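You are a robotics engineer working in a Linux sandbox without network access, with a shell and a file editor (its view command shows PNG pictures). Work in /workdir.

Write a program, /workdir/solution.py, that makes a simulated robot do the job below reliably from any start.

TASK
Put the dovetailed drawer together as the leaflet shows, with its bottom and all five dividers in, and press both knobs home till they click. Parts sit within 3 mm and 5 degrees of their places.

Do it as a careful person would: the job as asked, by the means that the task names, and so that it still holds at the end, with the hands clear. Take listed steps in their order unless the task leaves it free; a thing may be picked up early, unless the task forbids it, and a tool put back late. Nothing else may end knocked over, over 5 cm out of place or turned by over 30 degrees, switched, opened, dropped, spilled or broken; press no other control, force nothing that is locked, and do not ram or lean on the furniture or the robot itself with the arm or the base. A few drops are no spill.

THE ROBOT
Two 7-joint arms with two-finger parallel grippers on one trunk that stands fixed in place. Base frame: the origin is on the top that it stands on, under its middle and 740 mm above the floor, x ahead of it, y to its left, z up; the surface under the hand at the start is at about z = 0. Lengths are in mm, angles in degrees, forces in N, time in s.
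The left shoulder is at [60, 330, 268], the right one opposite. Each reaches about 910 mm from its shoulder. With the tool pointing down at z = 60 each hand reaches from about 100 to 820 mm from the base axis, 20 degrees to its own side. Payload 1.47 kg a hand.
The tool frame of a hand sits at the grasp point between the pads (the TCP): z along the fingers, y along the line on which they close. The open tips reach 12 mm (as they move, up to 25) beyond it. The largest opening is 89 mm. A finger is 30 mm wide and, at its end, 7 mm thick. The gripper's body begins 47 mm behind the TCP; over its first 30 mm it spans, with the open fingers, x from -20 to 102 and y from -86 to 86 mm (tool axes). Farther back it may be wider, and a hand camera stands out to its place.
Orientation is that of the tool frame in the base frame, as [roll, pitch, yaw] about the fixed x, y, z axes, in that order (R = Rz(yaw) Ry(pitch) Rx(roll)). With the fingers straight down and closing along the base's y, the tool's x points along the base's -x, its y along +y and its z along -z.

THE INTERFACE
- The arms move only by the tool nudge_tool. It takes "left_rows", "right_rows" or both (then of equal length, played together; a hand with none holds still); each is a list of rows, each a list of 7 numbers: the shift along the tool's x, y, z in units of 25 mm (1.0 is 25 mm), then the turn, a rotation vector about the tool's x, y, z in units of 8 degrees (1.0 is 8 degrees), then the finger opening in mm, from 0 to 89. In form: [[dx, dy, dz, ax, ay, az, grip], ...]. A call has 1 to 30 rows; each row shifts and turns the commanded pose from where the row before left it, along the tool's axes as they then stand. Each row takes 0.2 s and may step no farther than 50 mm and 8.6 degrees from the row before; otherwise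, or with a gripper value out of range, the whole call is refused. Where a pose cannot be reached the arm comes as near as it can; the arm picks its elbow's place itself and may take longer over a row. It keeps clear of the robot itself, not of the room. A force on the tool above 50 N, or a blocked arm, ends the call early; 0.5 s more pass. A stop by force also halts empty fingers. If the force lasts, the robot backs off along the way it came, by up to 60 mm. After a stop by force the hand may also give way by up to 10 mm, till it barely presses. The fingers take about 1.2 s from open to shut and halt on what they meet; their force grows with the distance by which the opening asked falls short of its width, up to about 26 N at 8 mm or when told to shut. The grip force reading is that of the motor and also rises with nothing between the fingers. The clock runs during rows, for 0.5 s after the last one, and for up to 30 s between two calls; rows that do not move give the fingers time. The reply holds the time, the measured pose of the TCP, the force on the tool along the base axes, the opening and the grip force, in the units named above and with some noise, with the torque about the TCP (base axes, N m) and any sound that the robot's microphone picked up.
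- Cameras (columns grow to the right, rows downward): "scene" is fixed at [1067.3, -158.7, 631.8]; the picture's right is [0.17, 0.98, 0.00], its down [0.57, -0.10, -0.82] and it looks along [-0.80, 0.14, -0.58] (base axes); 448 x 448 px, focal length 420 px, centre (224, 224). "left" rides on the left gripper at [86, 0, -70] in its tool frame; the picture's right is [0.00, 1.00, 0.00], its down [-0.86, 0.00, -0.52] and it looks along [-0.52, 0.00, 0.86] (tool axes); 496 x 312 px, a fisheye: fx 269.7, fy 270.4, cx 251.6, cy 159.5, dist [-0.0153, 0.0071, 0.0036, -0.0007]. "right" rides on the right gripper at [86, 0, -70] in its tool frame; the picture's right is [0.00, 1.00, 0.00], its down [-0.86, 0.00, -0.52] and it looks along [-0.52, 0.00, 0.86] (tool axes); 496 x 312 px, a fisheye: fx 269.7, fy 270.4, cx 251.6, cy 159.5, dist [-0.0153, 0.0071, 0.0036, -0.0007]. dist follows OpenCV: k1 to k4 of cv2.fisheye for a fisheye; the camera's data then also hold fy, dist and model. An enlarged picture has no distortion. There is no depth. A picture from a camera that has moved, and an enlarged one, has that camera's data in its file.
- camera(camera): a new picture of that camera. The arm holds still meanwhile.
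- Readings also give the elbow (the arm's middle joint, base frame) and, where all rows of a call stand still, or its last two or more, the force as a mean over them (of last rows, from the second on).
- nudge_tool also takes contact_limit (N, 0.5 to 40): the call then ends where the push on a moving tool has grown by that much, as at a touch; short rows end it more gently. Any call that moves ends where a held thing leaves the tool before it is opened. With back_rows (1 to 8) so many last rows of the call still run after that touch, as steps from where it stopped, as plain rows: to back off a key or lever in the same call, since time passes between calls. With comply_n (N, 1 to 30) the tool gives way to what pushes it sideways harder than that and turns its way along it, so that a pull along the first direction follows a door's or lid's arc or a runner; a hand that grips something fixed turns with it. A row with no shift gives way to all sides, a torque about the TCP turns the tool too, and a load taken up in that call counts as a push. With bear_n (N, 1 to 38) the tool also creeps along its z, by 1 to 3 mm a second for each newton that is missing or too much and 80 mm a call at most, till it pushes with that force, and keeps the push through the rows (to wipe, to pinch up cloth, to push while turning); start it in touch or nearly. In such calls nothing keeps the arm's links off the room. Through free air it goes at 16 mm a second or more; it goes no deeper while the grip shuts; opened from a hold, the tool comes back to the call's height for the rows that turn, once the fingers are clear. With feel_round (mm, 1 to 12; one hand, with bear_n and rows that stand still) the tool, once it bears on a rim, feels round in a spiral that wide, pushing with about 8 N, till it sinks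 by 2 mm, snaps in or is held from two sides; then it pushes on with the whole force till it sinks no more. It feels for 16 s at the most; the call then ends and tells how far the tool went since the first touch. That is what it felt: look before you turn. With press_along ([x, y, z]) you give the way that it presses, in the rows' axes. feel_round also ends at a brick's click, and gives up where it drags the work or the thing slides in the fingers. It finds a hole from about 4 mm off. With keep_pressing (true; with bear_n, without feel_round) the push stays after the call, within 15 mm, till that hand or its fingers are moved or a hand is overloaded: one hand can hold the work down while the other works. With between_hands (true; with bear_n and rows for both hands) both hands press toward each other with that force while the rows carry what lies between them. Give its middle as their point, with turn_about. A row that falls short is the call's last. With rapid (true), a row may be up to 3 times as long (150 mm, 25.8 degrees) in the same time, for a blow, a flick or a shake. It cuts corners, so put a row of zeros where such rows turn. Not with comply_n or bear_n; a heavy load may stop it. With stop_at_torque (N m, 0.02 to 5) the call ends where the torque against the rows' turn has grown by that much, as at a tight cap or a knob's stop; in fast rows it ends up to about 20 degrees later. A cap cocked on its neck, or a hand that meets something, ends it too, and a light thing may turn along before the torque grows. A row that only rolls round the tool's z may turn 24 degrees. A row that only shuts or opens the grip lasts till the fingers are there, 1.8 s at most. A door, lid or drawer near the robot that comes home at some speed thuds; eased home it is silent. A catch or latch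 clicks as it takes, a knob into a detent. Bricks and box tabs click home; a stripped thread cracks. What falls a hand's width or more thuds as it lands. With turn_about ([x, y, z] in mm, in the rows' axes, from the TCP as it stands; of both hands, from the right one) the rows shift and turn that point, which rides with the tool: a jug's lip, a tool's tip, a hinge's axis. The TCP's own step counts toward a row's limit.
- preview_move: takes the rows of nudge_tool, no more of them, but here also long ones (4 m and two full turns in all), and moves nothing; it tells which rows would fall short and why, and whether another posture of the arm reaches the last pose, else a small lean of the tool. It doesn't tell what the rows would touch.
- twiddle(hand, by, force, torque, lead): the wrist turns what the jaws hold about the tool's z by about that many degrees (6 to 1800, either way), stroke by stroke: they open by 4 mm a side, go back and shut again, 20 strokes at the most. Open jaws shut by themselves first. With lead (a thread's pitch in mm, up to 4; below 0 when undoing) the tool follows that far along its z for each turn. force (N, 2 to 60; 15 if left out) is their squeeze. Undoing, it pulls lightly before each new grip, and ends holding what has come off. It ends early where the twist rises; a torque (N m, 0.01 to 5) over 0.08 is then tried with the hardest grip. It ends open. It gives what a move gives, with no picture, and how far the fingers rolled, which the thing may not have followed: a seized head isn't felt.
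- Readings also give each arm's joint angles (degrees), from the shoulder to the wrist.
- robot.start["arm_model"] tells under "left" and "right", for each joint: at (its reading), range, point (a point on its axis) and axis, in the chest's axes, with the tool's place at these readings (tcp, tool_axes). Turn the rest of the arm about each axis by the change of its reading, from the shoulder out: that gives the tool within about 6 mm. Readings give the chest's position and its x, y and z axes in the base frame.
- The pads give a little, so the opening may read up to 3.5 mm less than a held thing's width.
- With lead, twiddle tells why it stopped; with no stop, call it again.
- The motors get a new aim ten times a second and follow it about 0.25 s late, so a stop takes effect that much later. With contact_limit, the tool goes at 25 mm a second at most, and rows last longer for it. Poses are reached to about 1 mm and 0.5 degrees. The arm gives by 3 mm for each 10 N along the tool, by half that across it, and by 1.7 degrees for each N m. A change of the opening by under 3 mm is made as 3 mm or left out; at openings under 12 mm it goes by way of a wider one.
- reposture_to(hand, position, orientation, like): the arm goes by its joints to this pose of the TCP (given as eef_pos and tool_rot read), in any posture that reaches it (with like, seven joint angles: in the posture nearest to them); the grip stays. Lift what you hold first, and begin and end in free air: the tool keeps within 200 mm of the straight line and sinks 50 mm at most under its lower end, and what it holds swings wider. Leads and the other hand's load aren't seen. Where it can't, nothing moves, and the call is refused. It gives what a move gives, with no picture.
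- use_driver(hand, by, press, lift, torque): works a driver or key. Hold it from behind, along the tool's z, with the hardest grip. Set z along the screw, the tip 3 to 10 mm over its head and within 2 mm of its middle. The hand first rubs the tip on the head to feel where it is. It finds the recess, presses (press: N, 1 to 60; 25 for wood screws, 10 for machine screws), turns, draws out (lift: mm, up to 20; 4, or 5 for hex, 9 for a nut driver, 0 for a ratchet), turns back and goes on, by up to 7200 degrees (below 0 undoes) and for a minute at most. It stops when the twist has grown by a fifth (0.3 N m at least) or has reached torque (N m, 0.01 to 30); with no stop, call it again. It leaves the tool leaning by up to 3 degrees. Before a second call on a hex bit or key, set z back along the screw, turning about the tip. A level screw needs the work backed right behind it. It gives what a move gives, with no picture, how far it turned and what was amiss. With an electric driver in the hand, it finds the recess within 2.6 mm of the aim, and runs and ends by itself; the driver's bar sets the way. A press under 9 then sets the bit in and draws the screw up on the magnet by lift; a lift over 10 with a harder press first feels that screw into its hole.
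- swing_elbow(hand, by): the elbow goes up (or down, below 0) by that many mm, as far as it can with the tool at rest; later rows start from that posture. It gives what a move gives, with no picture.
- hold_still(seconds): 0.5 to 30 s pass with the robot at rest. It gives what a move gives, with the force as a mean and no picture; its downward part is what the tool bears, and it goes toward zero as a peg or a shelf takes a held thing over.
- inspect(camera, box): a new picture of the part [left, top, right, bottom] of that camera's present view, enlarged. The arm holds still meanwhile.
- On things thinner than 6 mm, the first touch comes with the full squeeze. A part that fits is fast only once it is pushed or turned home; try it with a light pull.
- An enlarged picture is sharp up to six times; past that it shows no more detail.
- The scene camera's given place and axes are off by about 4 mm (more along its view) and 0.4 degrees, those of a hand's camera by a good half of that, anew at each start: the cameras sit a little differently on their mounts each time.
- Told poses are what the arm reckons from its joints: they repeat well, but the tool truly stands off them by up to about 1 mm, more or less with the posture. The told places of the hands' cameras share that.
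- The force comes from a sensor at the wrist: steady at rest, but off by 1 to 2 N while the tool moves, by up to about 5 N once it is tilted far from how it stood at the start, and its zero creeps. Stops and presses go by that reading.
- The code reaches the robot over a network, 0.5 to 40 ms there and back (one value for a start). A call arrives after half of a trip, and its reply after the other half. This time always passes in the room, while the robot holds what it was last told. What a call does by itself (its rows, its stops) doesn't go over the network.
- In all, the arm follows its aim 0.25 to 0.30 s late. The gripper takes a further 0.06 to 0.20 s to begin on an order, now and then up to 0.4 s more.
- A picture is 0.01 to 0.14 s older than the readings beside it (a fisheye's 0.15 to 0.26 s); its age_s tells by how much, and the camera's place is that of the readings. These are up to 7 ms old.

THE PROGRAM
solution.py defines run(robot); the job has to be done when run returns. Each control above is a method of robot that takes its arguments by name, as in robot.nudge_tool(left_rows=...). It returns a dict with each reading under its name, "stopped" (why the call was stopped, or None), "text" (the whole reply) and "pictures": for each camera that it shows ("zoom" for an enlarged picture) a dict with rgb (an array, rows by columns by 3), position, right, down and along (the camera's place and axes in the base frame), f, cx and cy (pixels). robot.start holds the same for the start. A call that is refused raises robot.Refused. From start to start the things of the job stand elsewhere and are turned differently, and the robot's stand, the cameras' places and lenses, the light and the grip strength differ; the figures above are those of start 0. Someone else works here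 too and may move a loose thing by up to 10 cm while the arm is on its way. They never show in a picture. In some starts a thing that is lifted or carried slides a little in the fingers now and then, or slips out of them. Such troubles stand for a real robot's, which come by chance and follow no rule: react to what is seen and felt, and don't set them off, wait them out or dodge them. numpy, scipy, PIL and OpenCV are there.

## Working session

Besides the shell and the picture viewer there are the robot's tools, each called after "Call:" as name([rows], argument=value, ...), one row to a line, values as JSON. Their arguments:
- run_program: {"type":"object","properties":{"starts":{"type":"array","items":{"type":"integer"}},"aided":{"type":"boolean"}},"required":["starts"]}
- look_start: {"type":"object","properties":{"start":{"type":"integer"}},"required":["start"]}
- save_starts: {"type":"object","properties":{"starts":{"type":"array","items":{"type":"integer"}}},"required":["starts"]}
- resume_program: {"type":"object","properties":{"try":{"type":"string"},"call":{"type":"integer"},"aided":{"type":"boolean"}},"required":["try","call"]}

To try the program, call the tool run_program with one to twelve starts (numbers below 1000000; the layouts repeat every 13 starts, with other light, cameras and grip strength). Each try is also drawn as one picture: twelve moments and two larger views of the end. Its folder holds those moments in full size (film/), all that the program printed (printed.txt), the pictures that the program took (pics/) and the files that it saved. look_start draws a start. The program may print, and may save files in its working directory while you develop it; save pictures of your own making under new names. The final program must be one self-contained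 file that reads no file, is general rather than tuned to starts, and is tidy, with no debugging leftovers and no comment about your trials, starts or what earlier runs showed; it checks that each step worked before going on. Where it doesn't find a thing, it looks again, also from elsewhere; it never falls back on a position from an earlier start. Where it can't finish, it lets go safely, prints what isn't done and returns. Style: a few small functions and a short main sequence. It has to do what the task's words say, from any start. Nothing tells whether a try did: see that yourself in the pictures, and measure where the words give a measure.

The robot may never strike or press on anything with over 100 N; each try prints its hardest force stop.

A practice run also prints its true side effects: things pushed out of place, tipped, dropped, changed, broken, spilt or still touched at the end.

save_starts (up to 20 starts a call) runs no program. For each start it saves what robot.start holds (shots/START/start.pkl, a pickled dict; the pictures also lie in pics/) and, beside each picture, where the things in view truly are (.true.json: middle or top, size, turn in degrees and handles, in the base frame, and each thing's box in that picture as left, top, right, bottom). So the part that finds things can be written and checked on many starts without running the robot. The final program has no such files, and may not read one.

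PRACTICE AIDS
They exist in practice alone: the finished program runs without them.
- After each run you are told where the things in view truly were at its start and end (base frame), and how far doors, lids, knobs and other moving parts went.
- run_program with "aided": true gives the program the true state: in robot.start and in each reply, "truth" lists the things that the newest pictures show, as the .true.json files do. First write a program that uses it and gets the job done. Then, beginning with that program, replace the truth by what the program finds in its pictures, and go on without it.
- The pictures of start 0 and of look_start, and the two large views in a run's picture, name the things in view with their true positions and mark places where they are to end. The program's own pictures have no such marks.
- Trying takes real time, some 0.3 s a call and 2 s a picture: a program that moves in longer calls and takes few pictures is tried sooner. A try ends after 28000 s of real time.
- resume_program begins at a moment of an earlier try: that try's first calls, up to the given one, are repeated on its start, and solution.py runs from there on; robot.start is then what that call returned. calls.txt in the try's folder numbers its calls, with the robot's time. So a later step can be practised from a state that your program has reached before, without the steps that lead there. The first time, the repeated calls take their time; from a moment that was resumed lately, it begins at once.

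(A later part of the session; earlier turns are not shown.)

View /workdir/runs/041_start121/film.png

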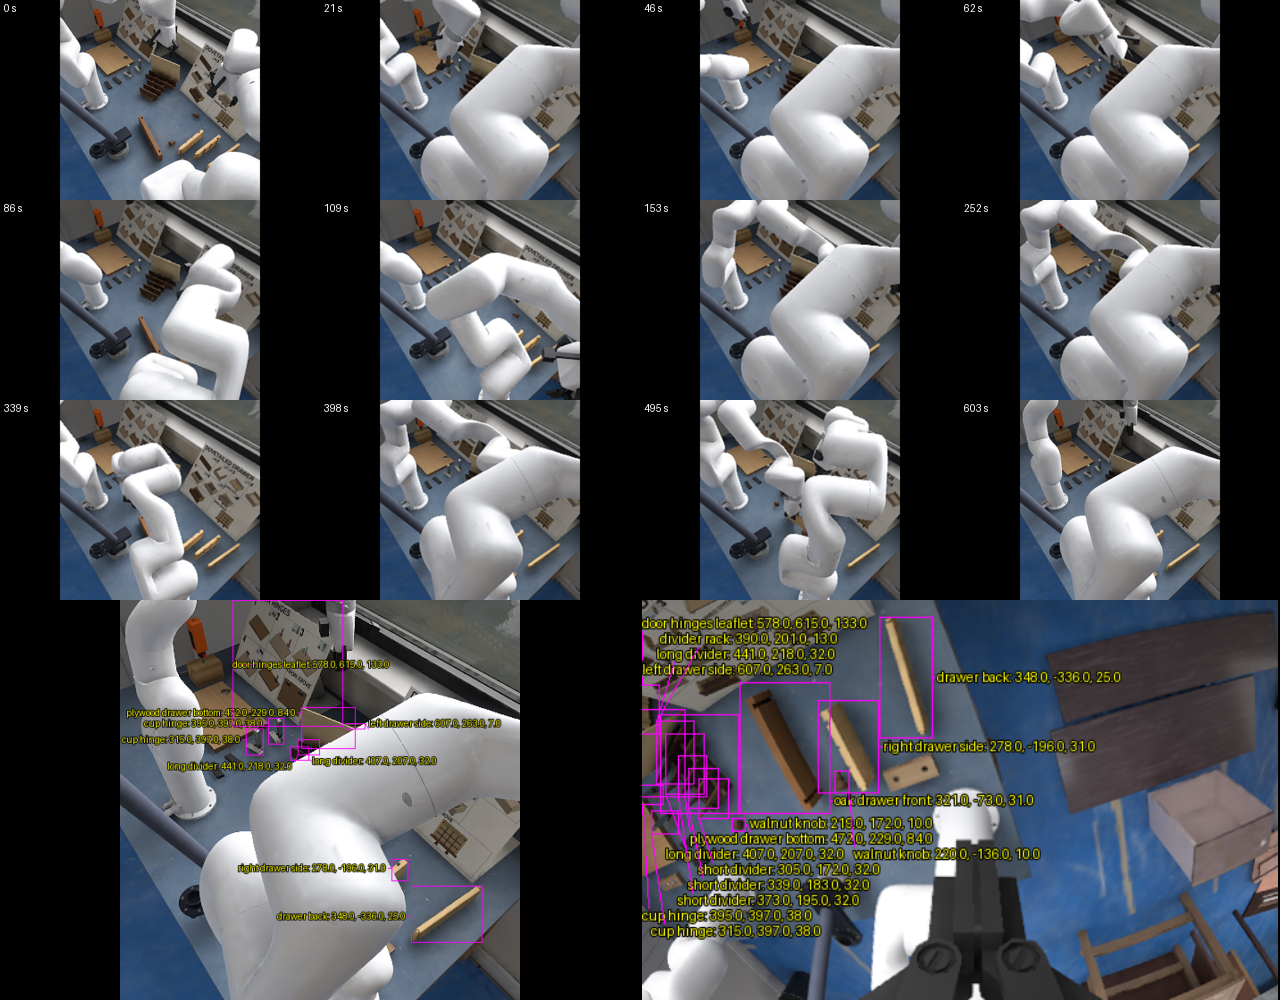

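```bash
cd /workdir; python3 dev/fl.py 041_start121 180 364 m | cut -c1-150 | sed 's/{.heard.*//' | head -110
```

```text
180 nudge l n1 pos [146.1 -53.2 86.5] rot [179.9 0 -102.3] F [-0.1 0 0.2] o 36.0 
181 nudge l n11 lim5 pos [145.9 -53.5 56.9] rot [179.9 0 -102.3] F [0.2 -0.1 0.5] o 36.0 
182 nudge l n1 pos [145.9 -53.5 57] rot [179.9 0 -102.3] F [-0.1 -0.2 0.5] o 36.0 
183 nudge l n1 pos [145.9 -53.5 57] rot [179.9 0 -102.3] F [0.1 -0.2 0.5] o 36.0 
184 nudge l n1 pos [145.9 -53.6 57] rot [179.9 0 -102.3] F [0.1 0.1 0.4] o 17.9 
185 nudge l n5 pos [146.2 -53.7 81.7] rot [179.9 0 -102.3] F [-0.2 -0.3 -1.3] o 17.9 
186 nudge l n4 pos [146.3 -53.8 186] rot [179.9 0 -102.3] F [0.2 0 -1.2] o 17.9 
186 >> put_down left
187 repos l n0 pos [228.5 -73.2 189.6] rot [-179.8 -0.3 -141] F [-0.3 0.1 -1.2] o 17.9 
188 repos l n0 pos [320 -72.7 186.6] rot [179.8 -0.1 -180] F [0 0 -1.4] o 17.9 
190 F11/1v fro 1[0.1 0.9 -0.5]0.1
191 nudge l n6 pos [320.2 -73.7 69.2] rot [179.8 -0.1 -180] F [0.1 0 -1.2] o 17.9 
192 nudge l n19 lim3 pos [320.3 -73.6 57.4] rot [179.8 -0.1 -179.9] F [0.1 0.2 -1.2] o 17.9 @ 13 (left hand): TOUCH
193 nudge l n1 pos [320.4 -73.8 57.5] rot [179.8 -0.1 -180] F [0 0.1 0.5] o 29.6 
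194 nudge l n6 pos [320.8 -73.4 186.5] rot [179.8 -0.1 -180] F [0 0 0.4] o 29.6 
198 F13/3v fro .84[0 1.1 0.4]0.1
198 >> drop_in left side
198 >> pick left left side
199 nudge l n1 pos [320.9 -73.5 187.3] rot [179.8 -0.1 -179.9] F [0.1 -0.2 0.5] o 32.3 
200 repos l n0 pos [319.2 -261.4 194.7] rot [179.8 0.1 178] F [0 0.1 0.3] o 32.3 
204 F15/3v ls .93[-0.3 0.8 0.3]-0.1
205 nudge l n4 pos [319 -260.9 101.8] rot [179.9 0.1 178] F [0.4 0.3 0.7] o 32.3 
209 F17/3v ls .91[-0.1 0.9 0.5]-0.1
210 nudge l n1 pos [319.8 -259.8 95.9] rot [-180 0.1 178] F [0.2 0 0.5] o 32.3 
211 nudge l n10 lim5 pos [319.9 -260.1 65.6] rot [179.9 0.1 178] F [0.1 0.2 0.7] o 32.3 
212 nudge l n1 pos [319.9 -260.2 66] rot [-180 0.1 178] F [-0.3 0.2 0.3] o 32.3 
213 nudge l n1 pos [319.9 -260.2 66] rot [-180 0.1 178] F [-0.3 -0.1 0.5] o 14.1 
214 nudge l n5 pos [319.8 -260.3 90.5] rot [-180 0.1 178] F [0.2 0.1 -0.4] o 14.1 
215 nudge l n4 pos [319.3 -259.4 195] rot [179.9 0 178] F [-0.2 0.3 -0.5] o 14.1 
216 repos l n0 pos [278 -140.3 226.1] rot [179.8 0 -136.6] F [0.5 0 -0.4] o 14.1 
217 repos l n0 pos [223.1 4.1 196] rot [179.8 0.1 -90] F [0.3 -0.3 -0.1] o 14.1 
219 F19/1v fro .83[-0.4 0.6 0.4]0.2 ls .92[1.1 1 0.5]-0.1
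220 nudge l n11 lim7 pos [222.8 3.2 144.3] rot [179.9 0.1 -90.1] F [0.3 -0.1 0] o 14.1 
221 nudge r n1 pos [302.9 -418.8 504.4] rot [179.9 -3 -20.1] F [-0.4 -0.1 -0.8] o 0.0 
222 repos r n0 pos [358.2 3.4 272.5] rot [179.9 22 0.1] F [-0.6 -0.7 -1.4] o 0.0 
230 F21/6v fro .76[-0.2 0.7 0.2]0.1 ls .81[0 1 0.2]-0.1
231 nudge l n1 pos [223.4 3.2 131.9] rot [179.9 0 -90.1] F [0.1 -0.2 0.2] o 14.1 
239 F22/6v fro .80[-0.5 0.4 -0.2]0.1 ls .80[0 1.3 0.4]-0.1
240 nudge l n1 pos [223.5 3.2 131.5] rot [179.5 0.4 -90.1] F [-0.3 0.1 -0.6] o 14.1 
241 nudge l n1 pos [222.7 2.3 131.4] rot [179.5 0.4 -90.1] F [-0.4 0 -0.3] o 14.1 
242 nudge l n1 pos [222.8 2.3 131.5] rot [179.5 0.4 -90.1] F [-0.2 -0.2 -0.3] o 14.1 
243 nudge l n1 pos [223.8 3.2 131.2] rot [179.5 0.4 -90.1] F [-0.2 -0.3 -0.1] o 14.1 
244 nudge l n30 lim5 pos [223.6 3.2 126.4] rot [179.5 -0.1 -90.2] F [0 -0.1 -0.3] o 14.1 @ 7 (left hand): TOUCH
252 F24/6v fro .85[-0.2 0.3 0]0.1 ls .81[0.6 1.4 0.4]-0.1/2
252 LEFT left side [63.2 59.3] 1.4
253 nudge l n16 pos [224.1 3.1 125.5] rot [179.5 -0.1 -90.1] F [-0.2 0.3 2.9] o 14.1 
253 FEEL 61.2 60.0 [-0.2 0.3 2.9]
254 nudge l n23 pos [222.8 2.9 125.5] rot [179.6 0.1 -90] F [0.7 0.4 1.4] o 14.1 
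254 FEEL 61.2 60.0 [0.7 0.4 1.4]
255 nudge l n24 pos [222.8 3.4 125.4] rot [179.6 0.1 -90] F [0.5 0.2 1.2] o 14.1 
255 FEEL 61.2 59.9 [0.5 0.2 1.2]
256 nudge l n30 pos [223.2 3.1 125] rot [179.7 0 -89.9] F [1.1 -0.2 2.2] o 14.1 
257 nudge l n1 pos [223 3.1 124.9] rot [179.6 -0.1 -89.9] F [0.9 -0.1 2.4] o 14.1 
257 FEEL 61.2 59.4 [0.9 -0.1 2.4]
258 nudge l n4 pos [222.5 3 136.6] rot [179.7 -0.1 -89.9] F [0.1 0.1 -0.2] o 14.1 
266 F26/6v fro .80[-0.2 0.4 -0.2]0.1 ls .80[0.7 0.6 0.1]0.2/2
267 nudge l n1 pos [223 1.9 130.2] rot [179.6 1.9 -89.9] F [0 0.1 0.1] o 14.1 
268 nudge l n1 pos [223.4 3.1 130.7] rot [179.6 1.9 -89.9] F [-0.1 0.1 -0.1] o 14.1 
269 nudge l n1 pos [223.4 2.9 130.7] rot [179.6 1.9 -89.9] F [0 0.2 0] o 14.1 
270 nudge l n1 pos [223.7 1.5 130.3] rot [179.6 1.8 -90] F [0 0.3 0.1] o 14.1 
271 nudge l n1 pos [223.3 3.3 131] rot [179.6 1.9 -89.9] F [0 -0.2 -0.1] o 14.1 
272 nudge l n1 pos [223.8 1.6 131] rot [179.6 1.8 -90] F [0.1 0 -0.3] o 14.1 
280 F27/6v fro .83[-0.3 0.4 -0.5]0.1 ls .79[0.5 1.1 -0.3]0.2
281 nudge l n1 pos [222.7 2.5 129.5] rot [179.6 1.9 -90] F [0 0.1 -0.1] o 14.1 
282 nudge l n1 pos [222.7 2.5 130.3] rot [179.6 1.9 -89.9] F [-0.2 -0.1 -0.1] o 14.1 
283 nudge l n1 pos [224.5 2.7 130.4] rot [179.6 1.8 -89.9] F [0 0 -0.2] o 14.1 
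284 nudge l n1 pos [223.7 1.8 131.2] rot [179.6 1.9 -89.9] F [0.1 0 0.2] o 14.1 
285 nudge l n30 lim5 pos [223.5 1.7 126.6] rot [179.6 1.9 -89.9] F [0.2 0.2 -0.2] o 14.1 @ 8 (left hand): TOUCH
293 F29/6v fro .90[-0.3 0.4 -0.4]0.1 ls .81[0.4 0.7 0.4]0.2/1
293 LEFT left side [63.3 60] 1.6
294 nudge l n16 pos [223.2 2.3 125.3] rot [179.6 1.7 -89.8] F [0.1 1.2 3.2] o 14.1 
294 FEEL 61.7 60.6 [0.1 1.2 3.2]
295 nudge l n23 pos [223.9 2.5 124.6] rot [179.5 1.7 -89.6] F [1.8 0.8 2.8] o 14.1 
295 FEEL 61.7 59.9 [1.8 0.8 2.8]
296 nudge l n24 pos [223.6 2.5 124.6] rot [179.5 1.7 -89.7] F [0.7 1.1 2.9] o 14.1 
296 FEEL 61.7 59.9 [0.7 1.1 2.9]
297 nudge l n30 pos [223.2 2 124.4] rot [179.4 1.7 -89.7] F [0.6 0.9 3] o 14.1 
298 nudge l n1 pos [223.1 2.1 124.4] rot [179.4 1.7 -89.7] F [0.6 0.9 3] o 14.1 
298 FEEL 61.7 59.7 [0.6 0.9 3]
299 nudge l n30 lim5 pos [222.3 3.1 89.1] rot [179.4 1.6 -89.8] F [-0.1 0.4 4.2] o 14.1 
300 nudge l n25 lim5 pos [222.1 3.4 89.1] rot [179.4 1.7 -89.8] F [0 0.3 1.5] o 14.1 @ 4 (left hand): TOUCH
308 F33/6v fro .53[-0.7 -2.8 -0.7]-0.6/82 ls .82[0.4 1.1 -0.5]0.7/26
308 LEFT left side [62.2 0.4] 24.6
309 nudge l n16 pos [222.8 3.4 89] rot [179.5 1.9 -89.7] F [1.5 0.6 3] o 14.1 
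309 FEEL 28.4 27.9 [1.5 0.6 3]
310 nudge l n23 pos [222.1 3.4 89.1] rot [179.4 2 -89.7] F [0.8 0.7 1.1] o 14.1 
310 FEEL 28.4 28.0 [0.8 0.7 1.1]
311 nudge l n24 pos [222.3 4 89] rot [179.5 2 -89.7] F [1.4 0.7 3] o 14.1 
311 FEEL 28.4 27.9 [1.4 0.7 3]
312 nudge l n30 pos [222.4 3.6 89.1] rot [179.5 2 -89.7] F [0.8 0.9 3.1] o 14.1 
313 nudge l n1 pos [221.6 4.5 89] rot [179.4 2.1 -89.8] F [0.4 0.4 1.1] o 14.1 
313 FEEL 28.4 27.9 [0.4 0.4 1.1]
314 nudge l n20 pos [222.4 3.4 164.8] rot [179.4 2.2 -89.8] F [0.2 0 -0.3] o 14.1 
322 F37/6v fro .87[-0.5 -0.5 0.9]-0.4 ls .81[-0.1 1 -0.1]0.5/26
323 nudge l n9 pos [223.2 -7.9 124.5] rot [180 27.7 -89.5] F [0.2 0.7 -0.2] o 14.1 
324 nudge l n1 pos [222.3 -7.1 124.1] rot [180 27.6 -89.5] F [0.3 0.2 -0.3] o 14.1 
325 nudge l n1 pos [222.9 -6.3 123.7] rot [180 27.6 -89.5] F [0.3 0.6 -0.3] o 14.1 
333 F38/6v fro .72[-0.6 -0.3 -0.2]-0.4 ls .81[0.9 1.2 0.1]-0.4
334 nudge l n1 pos [223.1 -8 123.6] rot [180 27.6 -89.5] F [0.5 0.6 -0.3] o 14.1 
335 nudge l n1 pos [223.1 -8 123.3] rot [180 27.6 -89.5] F [0.3 0.7 -0.2] o 14.1 
336 nudge l n1 pos [223 -6.4 123.1] rot [180 27.6 -89.5] F [0.2 0.6 -0.3] o 14.1 
337 nudge l n30 lim5 pos [223.3 -9.8 92.7] rot [-179.8 27.3 -89.4] F [1.3 0.8 2.1] o 14.1 @ 30 (left hand): TOUCH
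345 F42/6v fro .49[-0.6 -3.3 -0.4]-0.3/81 ls .75[0.4 1.1 1.1]-0.4/19
346 nudge l n17 pos [222.9 -9.6 161.2] rot [-179.9 27.5 -89.6] F [0.3 0.7 -0.2] o 14.1 
346 Setback: the drawer is not where it was @346
346 >> stand_clear
347 nudge l n7 pos [222.8 -56.7 249.9] rot [180 27.5 -89.6] F [0.3 0.7 -0.4] o 14.1 
348 repos r n0 pos [302 -419.6 504.5] rot [-179.7 -3 -19.9] F [-0.3 -0.6 -0.3] o 0.0 
348 REFUSED reposture_to it found no way there; nothing moved [45 -20 0 35 0 35 0] [72.1 11.6 -0.1 98.2 -8.1 96.7 -16.6] left [-20.4 -33.1 -0.2 100.2 
349 repos l n0 pos [313.3 -148.5 504.1] rot [-170 -19.2 -77.9] F [0.7 -0.2 -0.3] o 14.1 
```

```bash
cd /workdir; ls; wc -l src/*.py; cat src/k_fit.py
```

```text
build.py
dev
mont.py
pics
runs
shots
show.py
solution.py
src
start0
    66 src/a_geom.py
   148 src/b_parts.py
   227 src/c_vision.py
    61 src/d_chain.py
   262 src/e_arm.py
    55 src/f_ground.py
   124 src/g_cell.py
   193 src/h_find.py
   221 src/i_job.py
   122 src/j_hands.py
   221 src/k_fit.py
   253 src/l_steps.py
  1953 total
# ---------------------------------------------------------------- fitting a part into the drawer

def entry(part):
    """The shift from its seat at which the part is just clear of the drawer."""
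    return np.array({"bottom": (0, 150, 0), "knob": (0, -15, 0)}.get(part.name, (0, 0, 66 - part.seat[2, 3])))


def guide(kit, part, y):
    """The drawer's pose as it counts for the part at this distance from the front: the sides may splay or sag."""
    if part in kit.sides + kit.knobs:
        return kit.drawer.world()
    frames, y = [side.world() @ inv(side.seat) for side in kit.sides], np.clip(y, 0, 144)
    a, b = (apply(T, (x, y, 10)) for T, x in zip(frames, (-SIDE_X, SIDE_X)))
    weights = (1, np.inf) if part.name in ("bottom", "short divider") else (np.inf, 1)
    T = pose(*(a + b) / 2)
    T[:3, :3] = Rotation.align_vectors([b - a, frames[0][:3, 1] + frames[1][:3, 1]], np.eye(3)[:2], weights)[0].as_matrix()
    return T @ pose(0, -y, -10)


def misfit(kit, part, seat):
    """How far each corner of the part is from its place; the corners that a side carries count from that side."""
    places, carriers = apply(seat, part.corners()), [side.world() @ inv(side.seat) for side in kit.sides]
    frames = [kit.drawer.world()] * 2 if part in kit.sides + kit.knobs else carriers
    return np.where(places[:, :1] < 0, *[apply(inv(T) @ part.world(), part.corners()) for T in frames]) - places


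def sight(arm, kit, search, spots=(), loose=None):
    """Measure the drawer, and a held or loose part, in the same pictures; with the other hand's too if it looks on."""
    tipped, views = kit.drawer.parent is not None, arm.look(*spots)
    free = {kit.drawer: (1.5, 1.5, 1.5, 0.7, 0.4, 0.5) if tipped else (1.5, 1.5, 0.7, 0, 0, 0.5)}
    if arm.other.watching:
        free[arm.other.witness] = 1.5, 1.5, 1.5, 0.3, 0.3, 0.3
        views += arm.other.look(*spots, camera=arm.other.witness)
    for side in kit.sides:
        if side.parent is kit.drawer:
            free[side] = (0, 0, 1.5, 0.3, 1, 0.7) if tipped else (0, 0, 0, 0, 0, 0.2 if kit.back.parent is kit.drawer else 0.7)
    if loose:
        free[loose] = 0.5, 0.5, 2, 0, 1, 0.3
    if arm.held:
        free[arm.held] = in_hand(arm.held)
    before = {side: side.local for side in kit.sides if side.parent is kit.drawer and side is not loose}
    seen = refit(views, arm.cell.bodies, free, search, arm.held, [kit.front, arm.held, loose])
    for side in before:
        if gap(side.local, side.seat)[1] > 3.5:
            side.local = before[side]
    if arm.held and seen[arm.held] < SURE:
        raise Trouble(f"the {arm.held.name} is not to be seen between the fingers")
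    if max(seen.get(board, 0) for board in kit.boards if board.parent is kit.drawer) < SURE:
        raise Trouble("the drawer is not where it was")
    if loose and seen[loose] < SURE:
        loose.attach(None)
        raise Trouble(f"the {loose.name} is not in its seat")


class Corners:
    """Leads the two corners of a held sheet in by feel, one after the other, so gently that it does not turn in the fingers."""

    TOUCH = 0.9
    TRIES = (0, 0), (0, 1.3), (0, -1.3), (1, 0.6), (1, -0.6), (1, 2.4), (1, -2.4), (2, 1.5), (2, 0), (1, 3.6), (1, -3.6)

    def __init__(self, line):
        self.arm, self.length, self.depth = line.arm, line.part.size[0], 16 if line.part.name == "bottom" else 10
        self.frame = line.place(line.start) @ inv(line.part.seat) @ line.seat
        self.tool = inv(self.frame) @ self.arm.aim
        self.shifts, self.loads = np.zeros((2, 2, 3))  # of each corner: along the sheet, through it and outward
        self.arm.move(wait=3)
        self.zero = np.array([self.arm.force, self.arm.torque])

    def step(self):
        """Bring the corners to their shifts, and feel the load on each."""
        _, swing, lean = np.degrees((self.shifts[1] - self.shifts[0]) / self.length)
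        T = self.frame @ pose(*self.shifts.mean(0), ry=-lean, rz=swing) @ self.tool
        if not self.arm.move(T, wait=3) or gap(T, self.arm.hand.local)[0] > 4:
            self.arm.refused.append(self.arm.q)
            raise Trouble(f"the {self.arm.name} arm does not follow")
        force, torque = ([self.arm.force, self.arm.torque] - self.zero) @ self.frame[:3, :3]
        moment = torque + np.cross(apply(inv(self.frame), self.arm.hand.local[:3, 3]), force)
        self.loads = force / 2 + np.outer((-1, 1), np.cross(moment, (1, 0, 0))) / self.length
        print("CORNER", self.shifts.ravel(), self.loads.ravel())

    def enter(self, k):
        """Lead corner k in; where it is stopped, lift it off and try a little to one side, or away from its end."""
        start, depth = self.shifts[k, :2].copy(), self.depth
        for inward, across in self.TRIES:
            self.shifts[:, 0], self.shifts[k:, 1] = start[0] + inward * (-1) ** k, start[1] + across
            self.step()
            while self.loads[:, 2].sum() < self.TOUCH:
                if self.shifts[k, 2] <= -depth:
                    return True
                self.shifts[k, 2] -= 1
                self.step()
            depth = max(depth, 4 - self.shifts[k, 2])
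            if depth > self.depth + 8:
                break
            self.shifts[k, 2] += 2.5
            self.step()
        return False

    def lead_in(self, first, second, across):
        """Returns whether both corners are in. Each comes so far inside its end's place: the first makes room for the second."""
        self.shifts[:, :2] = first, across
        if not self.enter(0):
            return False
        for shift in np.linspace(self.shifts[0, 0], -second, 7)[1:]:
            if self.loads[:, 0].sum() < self.TOUCH:
                self.shifts[:, 0] = shift
                self.step()
        if not self.enter(1):
            return False
        self.shifts[:, 2] = self.shifts[:, 2].min()
        for _ in range(4):
            self.shifts[:, 0] += np.clip(0.3 * self.loads[:, 0].sum() - 0.3 * self.shifts[0, 0], -0.7, 0.7)
            self.shifts[:, 1] += 0.4 * self.loads[:, 1]
            self.step()
        return True


class Insertion:
    """The line along which the held part goes into its seat; places on it count in mm before the seat."""

    def __init__(self, arm, kit, seat):
        self.arm, self.kit, self.seat, self.part = arm, kit, seat, arm.held
        self.start = norm(entry(self.part))
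        self.out = entry(self.part) / self.start
        if not arm.move(self.place(self.start + 12) @ inv(self.part.local), step=5, contact_limit=7):
            raise Trouble(f"the {self.part.name} meets something on its way")

    def place(self, before):
        T = pose(*self.out * before) @ self.seat
        return guide(self.kit, self.part, T[1, 3]) @ T

    def outward(self):
        return (self.place(1) - self.place(0))[:3, 3]

    def standing(self):
        """How far before its seat each corner of the part is, and how far the worst is off its line."""
        errors = misfit(self.kit, self.part, self.seat)
        return errors @ self.out, abs(errors - np.outer(errors @ self.out, self.out)).max()

    def go(self, before, step, **options):
        """Move straight along the line, till the part's foremost corner is so far before its seat."""
        return self.arm.move(pose(*self.outward() * (before - self.standing()[0].min())) @ self.arm.aim, step=step, **options)

    def line_up(self):
        """Stand the part just before the entry, by what the cameras see of both."""
        for search in (4, 0, 0):
            sight(self.arm, self.kit, search, ends(self.part, 0))
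            lead = apply(self.part.local, (29, 0, 0) if self.part in self.kit.knobs else (0, 0, 0))
            T = self.place(self.start) @ inv(self.part.local)
            change = norm(apply(T, lead) - apply(self.arm.hand.local, lead))
            self.arm.steer(T, lead, self.outward())
            if change < 1.5 and not search:
                break

    def feel(self):
        """Bear lightly where the part has caught, and go from side to side. Returns whether it has sunk."""
        caught = self.standing()[0].mean()
        for along, width in ((0, 1.6), (0, 2.4), (1, 2.4), (0, 3.2)):
            T = self.arm.aim
            self.arm.move(T @ pose(along, width), T @ pose(-along, -width), T, step=0.45, bear_n=3)
            print("FEEL", round(caught, 1), self.standing()[0].mean().round(1), self.arm.force)
            if self.standing()[0].mean() < caught - 2:
                return True
        return False

    def push(self):
        """Go on to the seat, and look. Returns whether the part got there."""
        knob = self.part in self.kit.knobs
        for _ in range(2 if knob else 3):
            self.go(-8, 1.2, contact_limit=10 if knob else 5)
            sight(self.arm, self.kit, 4, ends(self.part))
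            left, astray = self.standing()
            print("LEFT", self.part.name, left[[0, 4]], astray.round(1))
            if max(left.mean() + 0.5, astray) < {"bottom": 9, "knob": 6}.get(self.part.name, 3.5):
                return True
            if not (knob or self.feel()):
                break
        return False

    def slide_home(self):
        """Bring the lined-up part into its seat and let go of it; where it catches, back out and line it up afresh."""
        spread = norm(np.subtract(*[apply(side.world(), (76, 0, 10)) for side in self.kit.sides])) - 2 * SIDE_X
        insets = {"bottom": (2.4 - spread / 2, 1.5 - spread / 2, 0.6), "long divider": (0.8, 1.2, 0),
                  "short divider": (1.5, 1.9, 0)}.get(self.part.name)
        try:
            for tries_left in range(1 if self.part is self.kit.bottom else 3)[::-1]:
                if (insets is None or Corners(self).lead_in(*insets)) and self.push():
                    let_go(self.arm, self.kit.drawer)
                    return self.assume_home()
                if tries_left:
                    self.go(self.start + 4, 4)
                    self.line_up()
            raise Trouble(f"the {self.part.name} does not go in")
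        finally:
            if self.arm.held:
                self.go(self.start + 15, 4)

    def assume_home(self):
        self.part.local = inv(self.kit.drawer.world()) @ self.place(0)

    def make_sure(self):
        """Look whether the board that was let go is home; where an end stands out, press it with the shut fingers."""
        arm, part = self.arm, self.part
        arm.move(arm.aim @ pose(z=-60), step=10)
        above = arm.aim
        for _ in range(4):
            sight(arm, self.kit, 4, ends(part), part)
            proud, astray = self.standing()
            print("PROUD", part.name, proud[[1, 5]], astray.round(1))
            if proud.max() < 2.2 and astray < 4.5:
                return self.assume_home()
            flip = 0 if above[:3, 0] @ part.world()[:3, 0] < 0 else 180
            T = part.world() @ pose(0.55 * part.corners()[np.argmax(proud), 0], 0, part.size[2] + 25, rz=flip) @ DOWN
            arm.move(T @ pose(z=-8), grip=0, wait=4)
            arm.move(T @ pose(z=proud.max() + 6), step=1.2, contact_limit=12)
            arm.move(T @ pose(z=-8), above)
            self.assume_home()
        part.attach(None)
        raise Trouble(f"the {part.name} does not go home")
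```

```bash
cd /workdir; cat src/l_steps.py; cat src/j_hands.py
```

```text
# ---------------------------------------------------------------- the steps of the leaflet

def fetch(cell, kit, part):
    """Get the part into a hand that can bring it to its seat."""
    def plan():
        bodies = [b for b in cell.bodies if b is not part]
        picks = [(0, arm, inv(part.local)) for arm in cell.arms if arm.held is part] or ways_to_pick(cell, part, bodies)
        return best_way(cell, kit, kit.drawer.world(), part, bodies, picks)

    if part.world()[0, 3] < -2000 or kit.drawer.local is LOST:
        raise Trouble(f"the {'drawer' if kit.drawer.local is LOST else part.name} is not to be seen")
    way = plan()
    if way.cost > 20 and part in kit.knobs and part.parent is None:
        relay(cell, kit, part)
        way = plan()
    if way.arm is None:
        raise Trouble(f"no arm can bring the {part.name} to its place")
    if not way.picker.held:
        pick(way.picker, part, way.hold)
    for giver in (way.picker, way.picker.other)[:way.passes]:
        hand_over(giver, way.grasp)
    return way


def free_places(cell, kit, part, arm):
    """Places on the table with room for the part, handy for this arm, and the bodies that are in the way there."""
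    site = Body("site", boxes=[((-116, -75, 0), (116, 150, 62))], local=kit.drawer.world())
    others = [p for p in cell.parts if p is not part] + [site]
    spots = cell.ground.SPOTS[::4, ::4].reshape(-1, 3)
    lack = np.maximum(part.size[0] / 2 + 30 - cell.ground.at(free_room(cell, others), spots), 0)
    order = np.argsort(10 * lack + norm(spots - (380, 0.4 * arm.chain.point[0, 1], 0), axis=1))
    places = [pose(*spot, rz=yaw_of(site.local) + 90 + yaw) for spot in spots[order[:8]] for yaw in (0, 60, -60)]
    return places, others + [cell.stand, cell.top]


def relay(cell, kit, knob):
    """Lay a knob at a free spot from which it can be taken to its hole."""
    upright = grasps(knob)[0]
    user = best_way(cell, kit, kit.drawer.world(), knob, [cell.stand, cell.top], [(0, arm, upright) for arm in cell.arms]).arm
    places, bodies = free_places(cell, kit, knob, user or cell.arms[0])
    picks, best = ways_to_pick(cell, knob, bodies[:-3] + bodies[-2:])[:3], (HOPELESS, None, None, None)
    for goal in (place @ Knob.LYING for place in places):
        cost = lambda arm, hold: arm.plan([goal @ hold, backed_off(goal @ hold)], 50, bodies=bodies, other_q=ASIDE)[0]
        if user and picks and best[0] > 5 + picks[0][0] and (later := cost(user, upright)) < 10:
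            best = min([best] + [(later + now + cost(arm, hold), arm, hold, goal) for now, arm, hold in picks], key=lambda b: b[0])
    _, arm, hold, goal = best
    if arm is None:
        raise Trouble("a knob lies where no arm can take it")
    pick(arm, knob, hold)
    put_down(arm, goal @ hold @ knob.local)


def set_aside(cell, kit, arm):
    """Put the held part down at a free spot."""
    part = arm.held
    places, bodies = free_places(cell, kit, part, arm)
    level = raised(DOWN, -apply(DOWN @ part.local, part.corners())[:, 2].min())
    T = min((place @ level for place in places), key=lambda T: arm.plan([T, raised(T, 130)], arm.opening + 12, bodies=bodies)[0])
    put_down(arm, T @ part.local)


def stand_front(cell, kit, front):
    if front.local is not LOST and front.parent is None:
        kit.drawer.local = choose_site(cell, kit)
        for knob in kit.knobs:
            if (abs(apply(inv(kit.drawer.local), knob.world()[:3, 3])[:2] - (0, 45)) < (145, 135)).all():
                relay(cell, kit, knob)
    put_down(fetch(cell, kit, front).arm, kit.drawer.world() @ front.seat)
    kit.drawer.local = front.world() @ inv(front.seat)
    front.attach(kit.drawer)


def approach(cell, kit, part):
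    """Fetch a part and line it up with its seat, while the other hand's camera looks on. Returns its line of insertion."""
    way, site = fetch(cell, kit, part), kit.drawer.world()
    cell.go(way.arm, way_in(site, part, way.seat, inv(part.local)), part.size[1] + 6)
    sight(way.arm, kit, 6)
    line = Insertion(way.arm, kit, way.seat)
    T = line.place(0)
    if part in kit.knobs:
        cell.watch(way.arm, apply(T, (10, 0, 0)), (yaw_of(T) - 75, yaw_of(T) + 75))
    else:
        cell.watch(way.arm, T[:3, 3] * (1, 1, 0) + (0, 0, 65), (yaw_of(T) + 90, yaw_of(T) - 90))
    line.line_up()
    return line


def drop_in(cell, kit, part):
    line = approach(cell, kit, part)
    line.slide_home()
    line.make_sure()
    line.arm.move(raised(line.arm.aim, 70))


@contextmanager
def tipped_up(holder, kit, grasp):
    """Hold the drawer by its front with its rear raised, so that a hand can come level with the grooves."""
    sight(holder, kit, 5)
    site, offset = kit.drawer.world(), close_on(holder, kit.front, grasp)
    kit.drawer.attach(holder.hand)
    holder.watching, holder.held, holder.witness.local = True, kit.drawer, np.eye(4)
    arc = [offset @ tilted(site, angle) @ kit.front.seat @ grasp for angle in range(0, TILT + 1, 2)]
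    try:
        if not holder.move(*arc):
            raise Trouble("the drawer cannot be tipped")
        for side in kit.sides:
            side.local = side.local @ inv(side.pivot) @ pose(ry=2) @ side.pivot
        yield
    finally:
        holder.other.move(holder.other.aim @ pose(z=-15), raised(holder.other.aim @ pose(z=-15), 60))
        holder.move(*[T for T in arc[::-1] if gap(T, arc[0])[1] < gap(holder.aim, arc[0])[1] + 1])
        holder.watching, holder.held, kit.drawer.parent, kit.drawer.local = False, None, None, site
        for side in kit.sides:
            side.local = side.seat
        holder.move(grip=32, wait=1)
        holder.move(raised(holder.aim, 130))


def slide_in_bottom(cell, kit, bottom):
    way, site = fetch(cell, kit, bottom), kit.drawer.world()
    arm, holder = way.arm, way.arm.other
    cell.go(arm, way_in(site, bottom, way.seat, inv(bottom.local)), 12)
    holder.move(grip=36, wait=1)
    cell.go(holder, way.aid, 36, without=kit.front)
    with tipped_up(holder, kit, inv(site @ kit.front.seat) @ way.aid[1]):
        for search in (6, 3):
            sight(arm, kit, search, [(apply(side.world(), (76, 0, 25)), 80) for side in kit.sides])
        line = Insertion(arm, kit, way.seat)
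        line.line_up()
        line.slide_home()
        arm.move(arm.aim @ pose(z=-45), step=10)
    bottom.local = way.seat
    sight(holder, kit, 5)


def brace(arm, kit, knob):
    """Stand the shut fingers behind the back, in line with the knob."""
    site, T = kit.drawer.local, backing(knob.seat[0, 3])
    arm.move(grip=0, wait=1)
    arm.cell.go(arm, [site @ T, raised(site @ T, 130)], 0, without=kit.back)
    sight(arm, kit, 4)
    T, kit.drawer.local = kit.drawer.local @ T, site
    arm.move(raised(T, 60) @ pose(x=4))
    if not arm.move(T @ pose(x=4), step=4, contact_limit=6):
        raise Trouble("there is no room behind the drawer")
    arm.move(T)


def press(arm, kit, knob):
    """Press the knob that sits in its hole with the shut fingers, till it clicks."""
    site = kit.drawer.world()
    for force in (24, 32, 38, 38):
        arm.move(site @ pressing(knob, 14), step=4)
        if arm.clicked:
            break
        arm.move(grip=0, wait=1)
        if arm.move(site @ pressing(knob, -6 - 0.8 * force), step=1.5, contact_limit=force) and norm(arm.force) < 8:
            knob.attach(None)
            raise Trouble("a knob is not in its hole")
        print("KNOB", force, arm.clicked, (inv(site @ pressing(knob, 0)) @ arm.hand.local)[:3, 3])
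    knob.pressed = arm.clicked
    for hand, back, up in ((arm, 10, 110), (arm.other, 6, 130)):
        hand.move(hand.aim @ pose(back), raised(hand.aim @ pose(back), up))


def set_knob(cell, kit, knob):
    """Put the knob in its hole and press it home, against the other hand."""
    line = approach(cell, kit, knob)
    brace(line.arm.other, kit, knob)
    line.arm.clicked = False
    line.slide_home()
    press(line.arm, kit, knob)


def press_again(cell, kit, knob):
    """Press home a knob that has been left in its hole."""
    site, bodies = kit.drawer.world(), [b for b in cell.bodies if b is not knob]
    arm = best_way(cell, kit, site, knob, bodies, [(0, a, grasps(knob)[0]) for a in cell.arms]).arm or cell.arms[0]
    brace(arm.other, kit, knob)
    cell.go(arm, [site @ pressing(knob, 0), site @ pressing(knob, 14), raised(site @ pressing(knob, 14), 110)], 0, alone=False)
    sight(arm, kit, 5)
    arm.move(kit.drawer.world() @ pressing(knob, 14))
    arm.clicked = False
    press(arm, kit, knob)


# ---------------------------------------------------------------- the job

def leaflet(kit):
    """The steps in their order, each with its part."""
    return ([(stand_front, kit.front)] + [(drop_in, side) for side in kit.sides] + [(slide_in_bottom, kit.bottom)]
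            + [(drop_in, part) for part in [kit.back] + kit.dividers] + [(set_knob, knob) for knob in kit.knobs])


def assemble(cell, kit):
    """Do the steps that are still to be done."""
    for step, part in leaflet(kit):
        if part.parent is not kit.drawer:
            step(cell, kit, part)
        elif part in kit.knobs and not part.pressed:
            press_again(cell, kit, part)


def stand_clear(cell):
    """Draw both hands back from the work, and rest the arms."""
    for arm in sorted(cell.arms, key=lambda arm: arm.held is not None):
        if not arm.held and arm.grip < arm.opening - 3:
            arm.move(grip=min(arm.opening + 12, 89), wait=1)
        if arm.aim[2, 3] < 170 or arm.aim[2, 2] > -0.5:
            arm.move(arm.aim @ pose(z=-100), step=15)
    for arm in sorted(cell.arms, key=lambda arm: -arm.aim[2, 3]):
        cell.rest(arm)


def prepare(cell, kit, setbacks):
    """Make ready for another go: a held part gets a few tries, else everything is looked for afresh."""
    if setbacks:
        stand_clear(cell)
    for arm in cell.arms:
        if arm.held and arm.held is not kit.bottom and setbacks[-3:] == [arm.held] * 3:
            set_aside(cell, kit, arm)
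    if not any(arm.held for arm in cell.arms):
        take_stock(cell, kit)


def finish(cell, kit):
    """Put down what is still held, take the hands clear and say what is not done."""
    for _ in range(3):
        try:
            stand_clear(cell)
            for arm in (arm for arm in cell.arms if arm.held):
                set_aside(cell, kit, arm)
                cell.rest(arm)
            break
        except (Trouble, cell.robot.Refused) as trouble:
            print(f"Setback: {trouble}.")
    missing = [p.name for _, p in leaflet(kit) if p.parent is not kit.drawer or p in kit.knobs and not p.pressed]
    print(f"Not done: {', '.join(missing)}." if missing else "The drawer is together, and both knobs are home.")


def run(robot):
    cell, kit, setbacks = Cell(robot), Kit(), []
    while len(setbacks) < 10:
        try:
            prepare(cell, kit, setbacks)
            assemble(cell, kit)
            break
        except (Trouble, robot.Refused) as trouble:
            print(f"Setback: {trouble}.")
            setbacks.append(cell.arms[0].held or cell.arms[1].held)
    finish(cell, kit)


# ---------------------------------------------------------------- handling

def in_hand(part):
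    """How unsure the pose of a part between the fingers is."""
    return (1.5, 0.7, 1.5, 0, 4, 2) if part.name == "knob" else (2, 1, 2, 0.3, 1, 0.3)


def spot(arm, part, search):
    """Measure where a loose part stands."""
    before, upright = part.local, part.world()[2, 2]
    rise, enough = (0.7, SURE) if abs(upright) > 0.5 else (0, 0.8 * SURE)
    unsure = {"knob": (3, 3, rise, 0, 0, 10), "bottom": (3, 1.5, rise, 3, 0, 1)}.get(part.name, (3, 3, rise, 0.3, 0, 1.5))
    free = {part: np.divide(ASKEW, 2) if part.pivot is part.askew else unsure}
    if refit(arm.look(*ends(part, (1 + upright) / 2)), arm.cell.bodies, free, search)[part] < enough:
        part.local = before
        part.attach(None)
        raise Trouble(f"the {part.name} is not where it was")


def close_on(arm, part, hold):
    """Go the last way in to a hold, and shut the fingers on the part."""
    T = part.world() @ hold
    arm.move(T @ pose(z=-30))
    if not arm.move(T, step=3, contact_limit=5) and gap(T, arm.hand.local)[0] > 3:
        raise Trouble(f"the fingers meet something on their way to the {part.name}")
    offset = arm.steer(T, along=T[:3, 2])
    arm.move(grip=0, wait=1)
    if abs(arm.opening - span(part, hold)) > (6 if part.name == "knob" else 3.5):
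        raise Trouble(f"the fingers have missed the {part.name}")
    return offset


def take(arm, part):
    """Note that the part is now between the fingers, which have centred it."""
    part.attach(arm.hand)
    if abs(part.local[1, 0]) < 0.7:
        across, square = part.local[:3, 1 + np.argmax(abs(part.local[1, 1:3]))], np.eye(4)
        square[:3, :3] = Rotation.align_vectors([(0, np.sign(across[1]), 0)], [across])[0].as_matrix()
        part.local = pose(y=-apply(square @ part.local, part.middle)[1]) @ square @ part.local
    part.pivot, arm.held = pose(z=-14) @ part.local, part


def let_go(arm, parent=None):
    part, arm.held = arm.held, None
    part.attach(parent)
    part.pivot = Knob.LYING if part.name == "knob" else pose(72, 0, -10) if "side" in part.name and parent else np.eye(4)
    arm.move(grip=arm.opening + 12, wait=1)


def pick(arm, part, hold):
    """Take the part and lift it."""
    way, opening = way_up(part, hold)
    arm.move(grip=opening, wait=1)
    arm.cell.go(arm, way, opening)
    spot(arm, part, 8)
    arm.move(part.world() @ hold @ pose(z=-36))
    spot(arm, part, 4)
    close_on(arm, part, hold)
    take(arm, part)
    clear = arm.aim @ inv(way[0]) @ way[1]
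    if not (arm.move(arm.aim @ pose(z=-25), step=6) and arm.move(clear)):
        raise Trouble(f"the {part.name} does not come up")


def put_down(arm, goal):
    """Stand the held part on the table."""
    part = arm.held
    grasp = inv(part.local)
    arm.cell.go(arm, [goal @ grasp, raised(goal @ grasp, 40), backed_off(goal @ grasp)], arm.opening + 12)
    if part.name != "knob":
        refit(arm.look(*ends(part)), arm.cell.bodies, {part: in_hand(part)}, 6, part)
    T = goal @ inv(part.local)
    arm.move(backed_off(T), raised(T, 40), raised(T, 12))
    if arm.move(raised(T, -10), step=1.2, contact_limit=3):
        raise Trouble(f"the {part.name} did not meet the table")
    let_go(arm)
    part.local = goal @ pose(*(inv(goal) @ part.local)[:2, 3])
    arm.move(raised(arm.aim, 40), backed_off(arm.aim))
    spot(arm, part, 6)


def way_to_take(T):
    """The taker's poses from its grasp outward; from the last one it sees the face of the part."""
    return [T, T @ pose(z=-70), T @ pose(0, np.copysign(110, T[2, 1]), -70)]


def meeting(giver, grasp):
    """The posture in which the giver best offers its part for this grasp of the other hand."""
    part, taker, best = giver.held, giver.other, (HOPELESS, None)
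    inward, lever = -90 * np.sign(giver.chain.point[0, 1]), apply(part.pivot, part.middle)
    for place, turn, dip, roll in product(((400, 0, 300), (330, 0, 400), (470, 0, 380)), (0, 35, -35), (0, 45), range(0, 360, 90)):
        T = pose(*place, rz=inward + turn) @ pose(ry=90 + dip) @ pose(rz=roll) @ pose(*-(part.local @ grasp)[:3, 3] / 2)
        U, twist = T @ part.local @ grasp, abs(np.cross(lever, T[2, :3])[1]) / 20
        if best[0] > 4 + twist and U[1, 2] * inward < 0 and U[2, 2] < 0.1:
            cost, path = giver.plan([T, T @ pose(z=-100)], giver.opening + 12, other_q=taker.home)
            if cost + twist < best[0]:
                cost += twist + taker.plan(way_to_take(U), part.size[1] + 18, other_q=path[0])[0]
                best = min(best, (cost, path[0]), key=lambda entry: entry[0])
    return best[1]


def hand_over(giver, grasp):
    """Pass the held part to the other hand."""
    part, taker, cell = giver.held, giver.other, giver.cell
    if (part.local @ grasp)[2, 2] > 0.5:  # the bottom is alike at both edges: count the free one as its top
        part.local, part.pivot = (T @ pose(z=part.size[2], rx=180) for T in (part.local, part.pivot))
    cell.rest(taker)
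    posture, opening = meeting(giver, grasp), part.size[1] + 18
    if posture is None or not giver.swing(posture):
        raise Trouble(f"the hands cannot meet with the {part.name}")
    taker.move(grip=opening, wait=1)
    cell.go(taker, way_to_take(part.world() @ grasp), opening)
    for back, search in ((70, 8), (36, 4), (36, 3)):
        if refit(taker.look(*ends(part)), cell.bodies, {part: (2, 2, 2, 0.5, 1, 0.5)}, search, part)[part] < SURE:
            raise Trouble(f"the {taker.name} hand does not see the {part.name}")
        taker.move(part.world() @ grasp @ pose(z=-back))
    close_on(taker, part, grasp)
    let_go(giver)
    take(taker, part)
    giver.move(giver.aim @ pose(z=-100))
```

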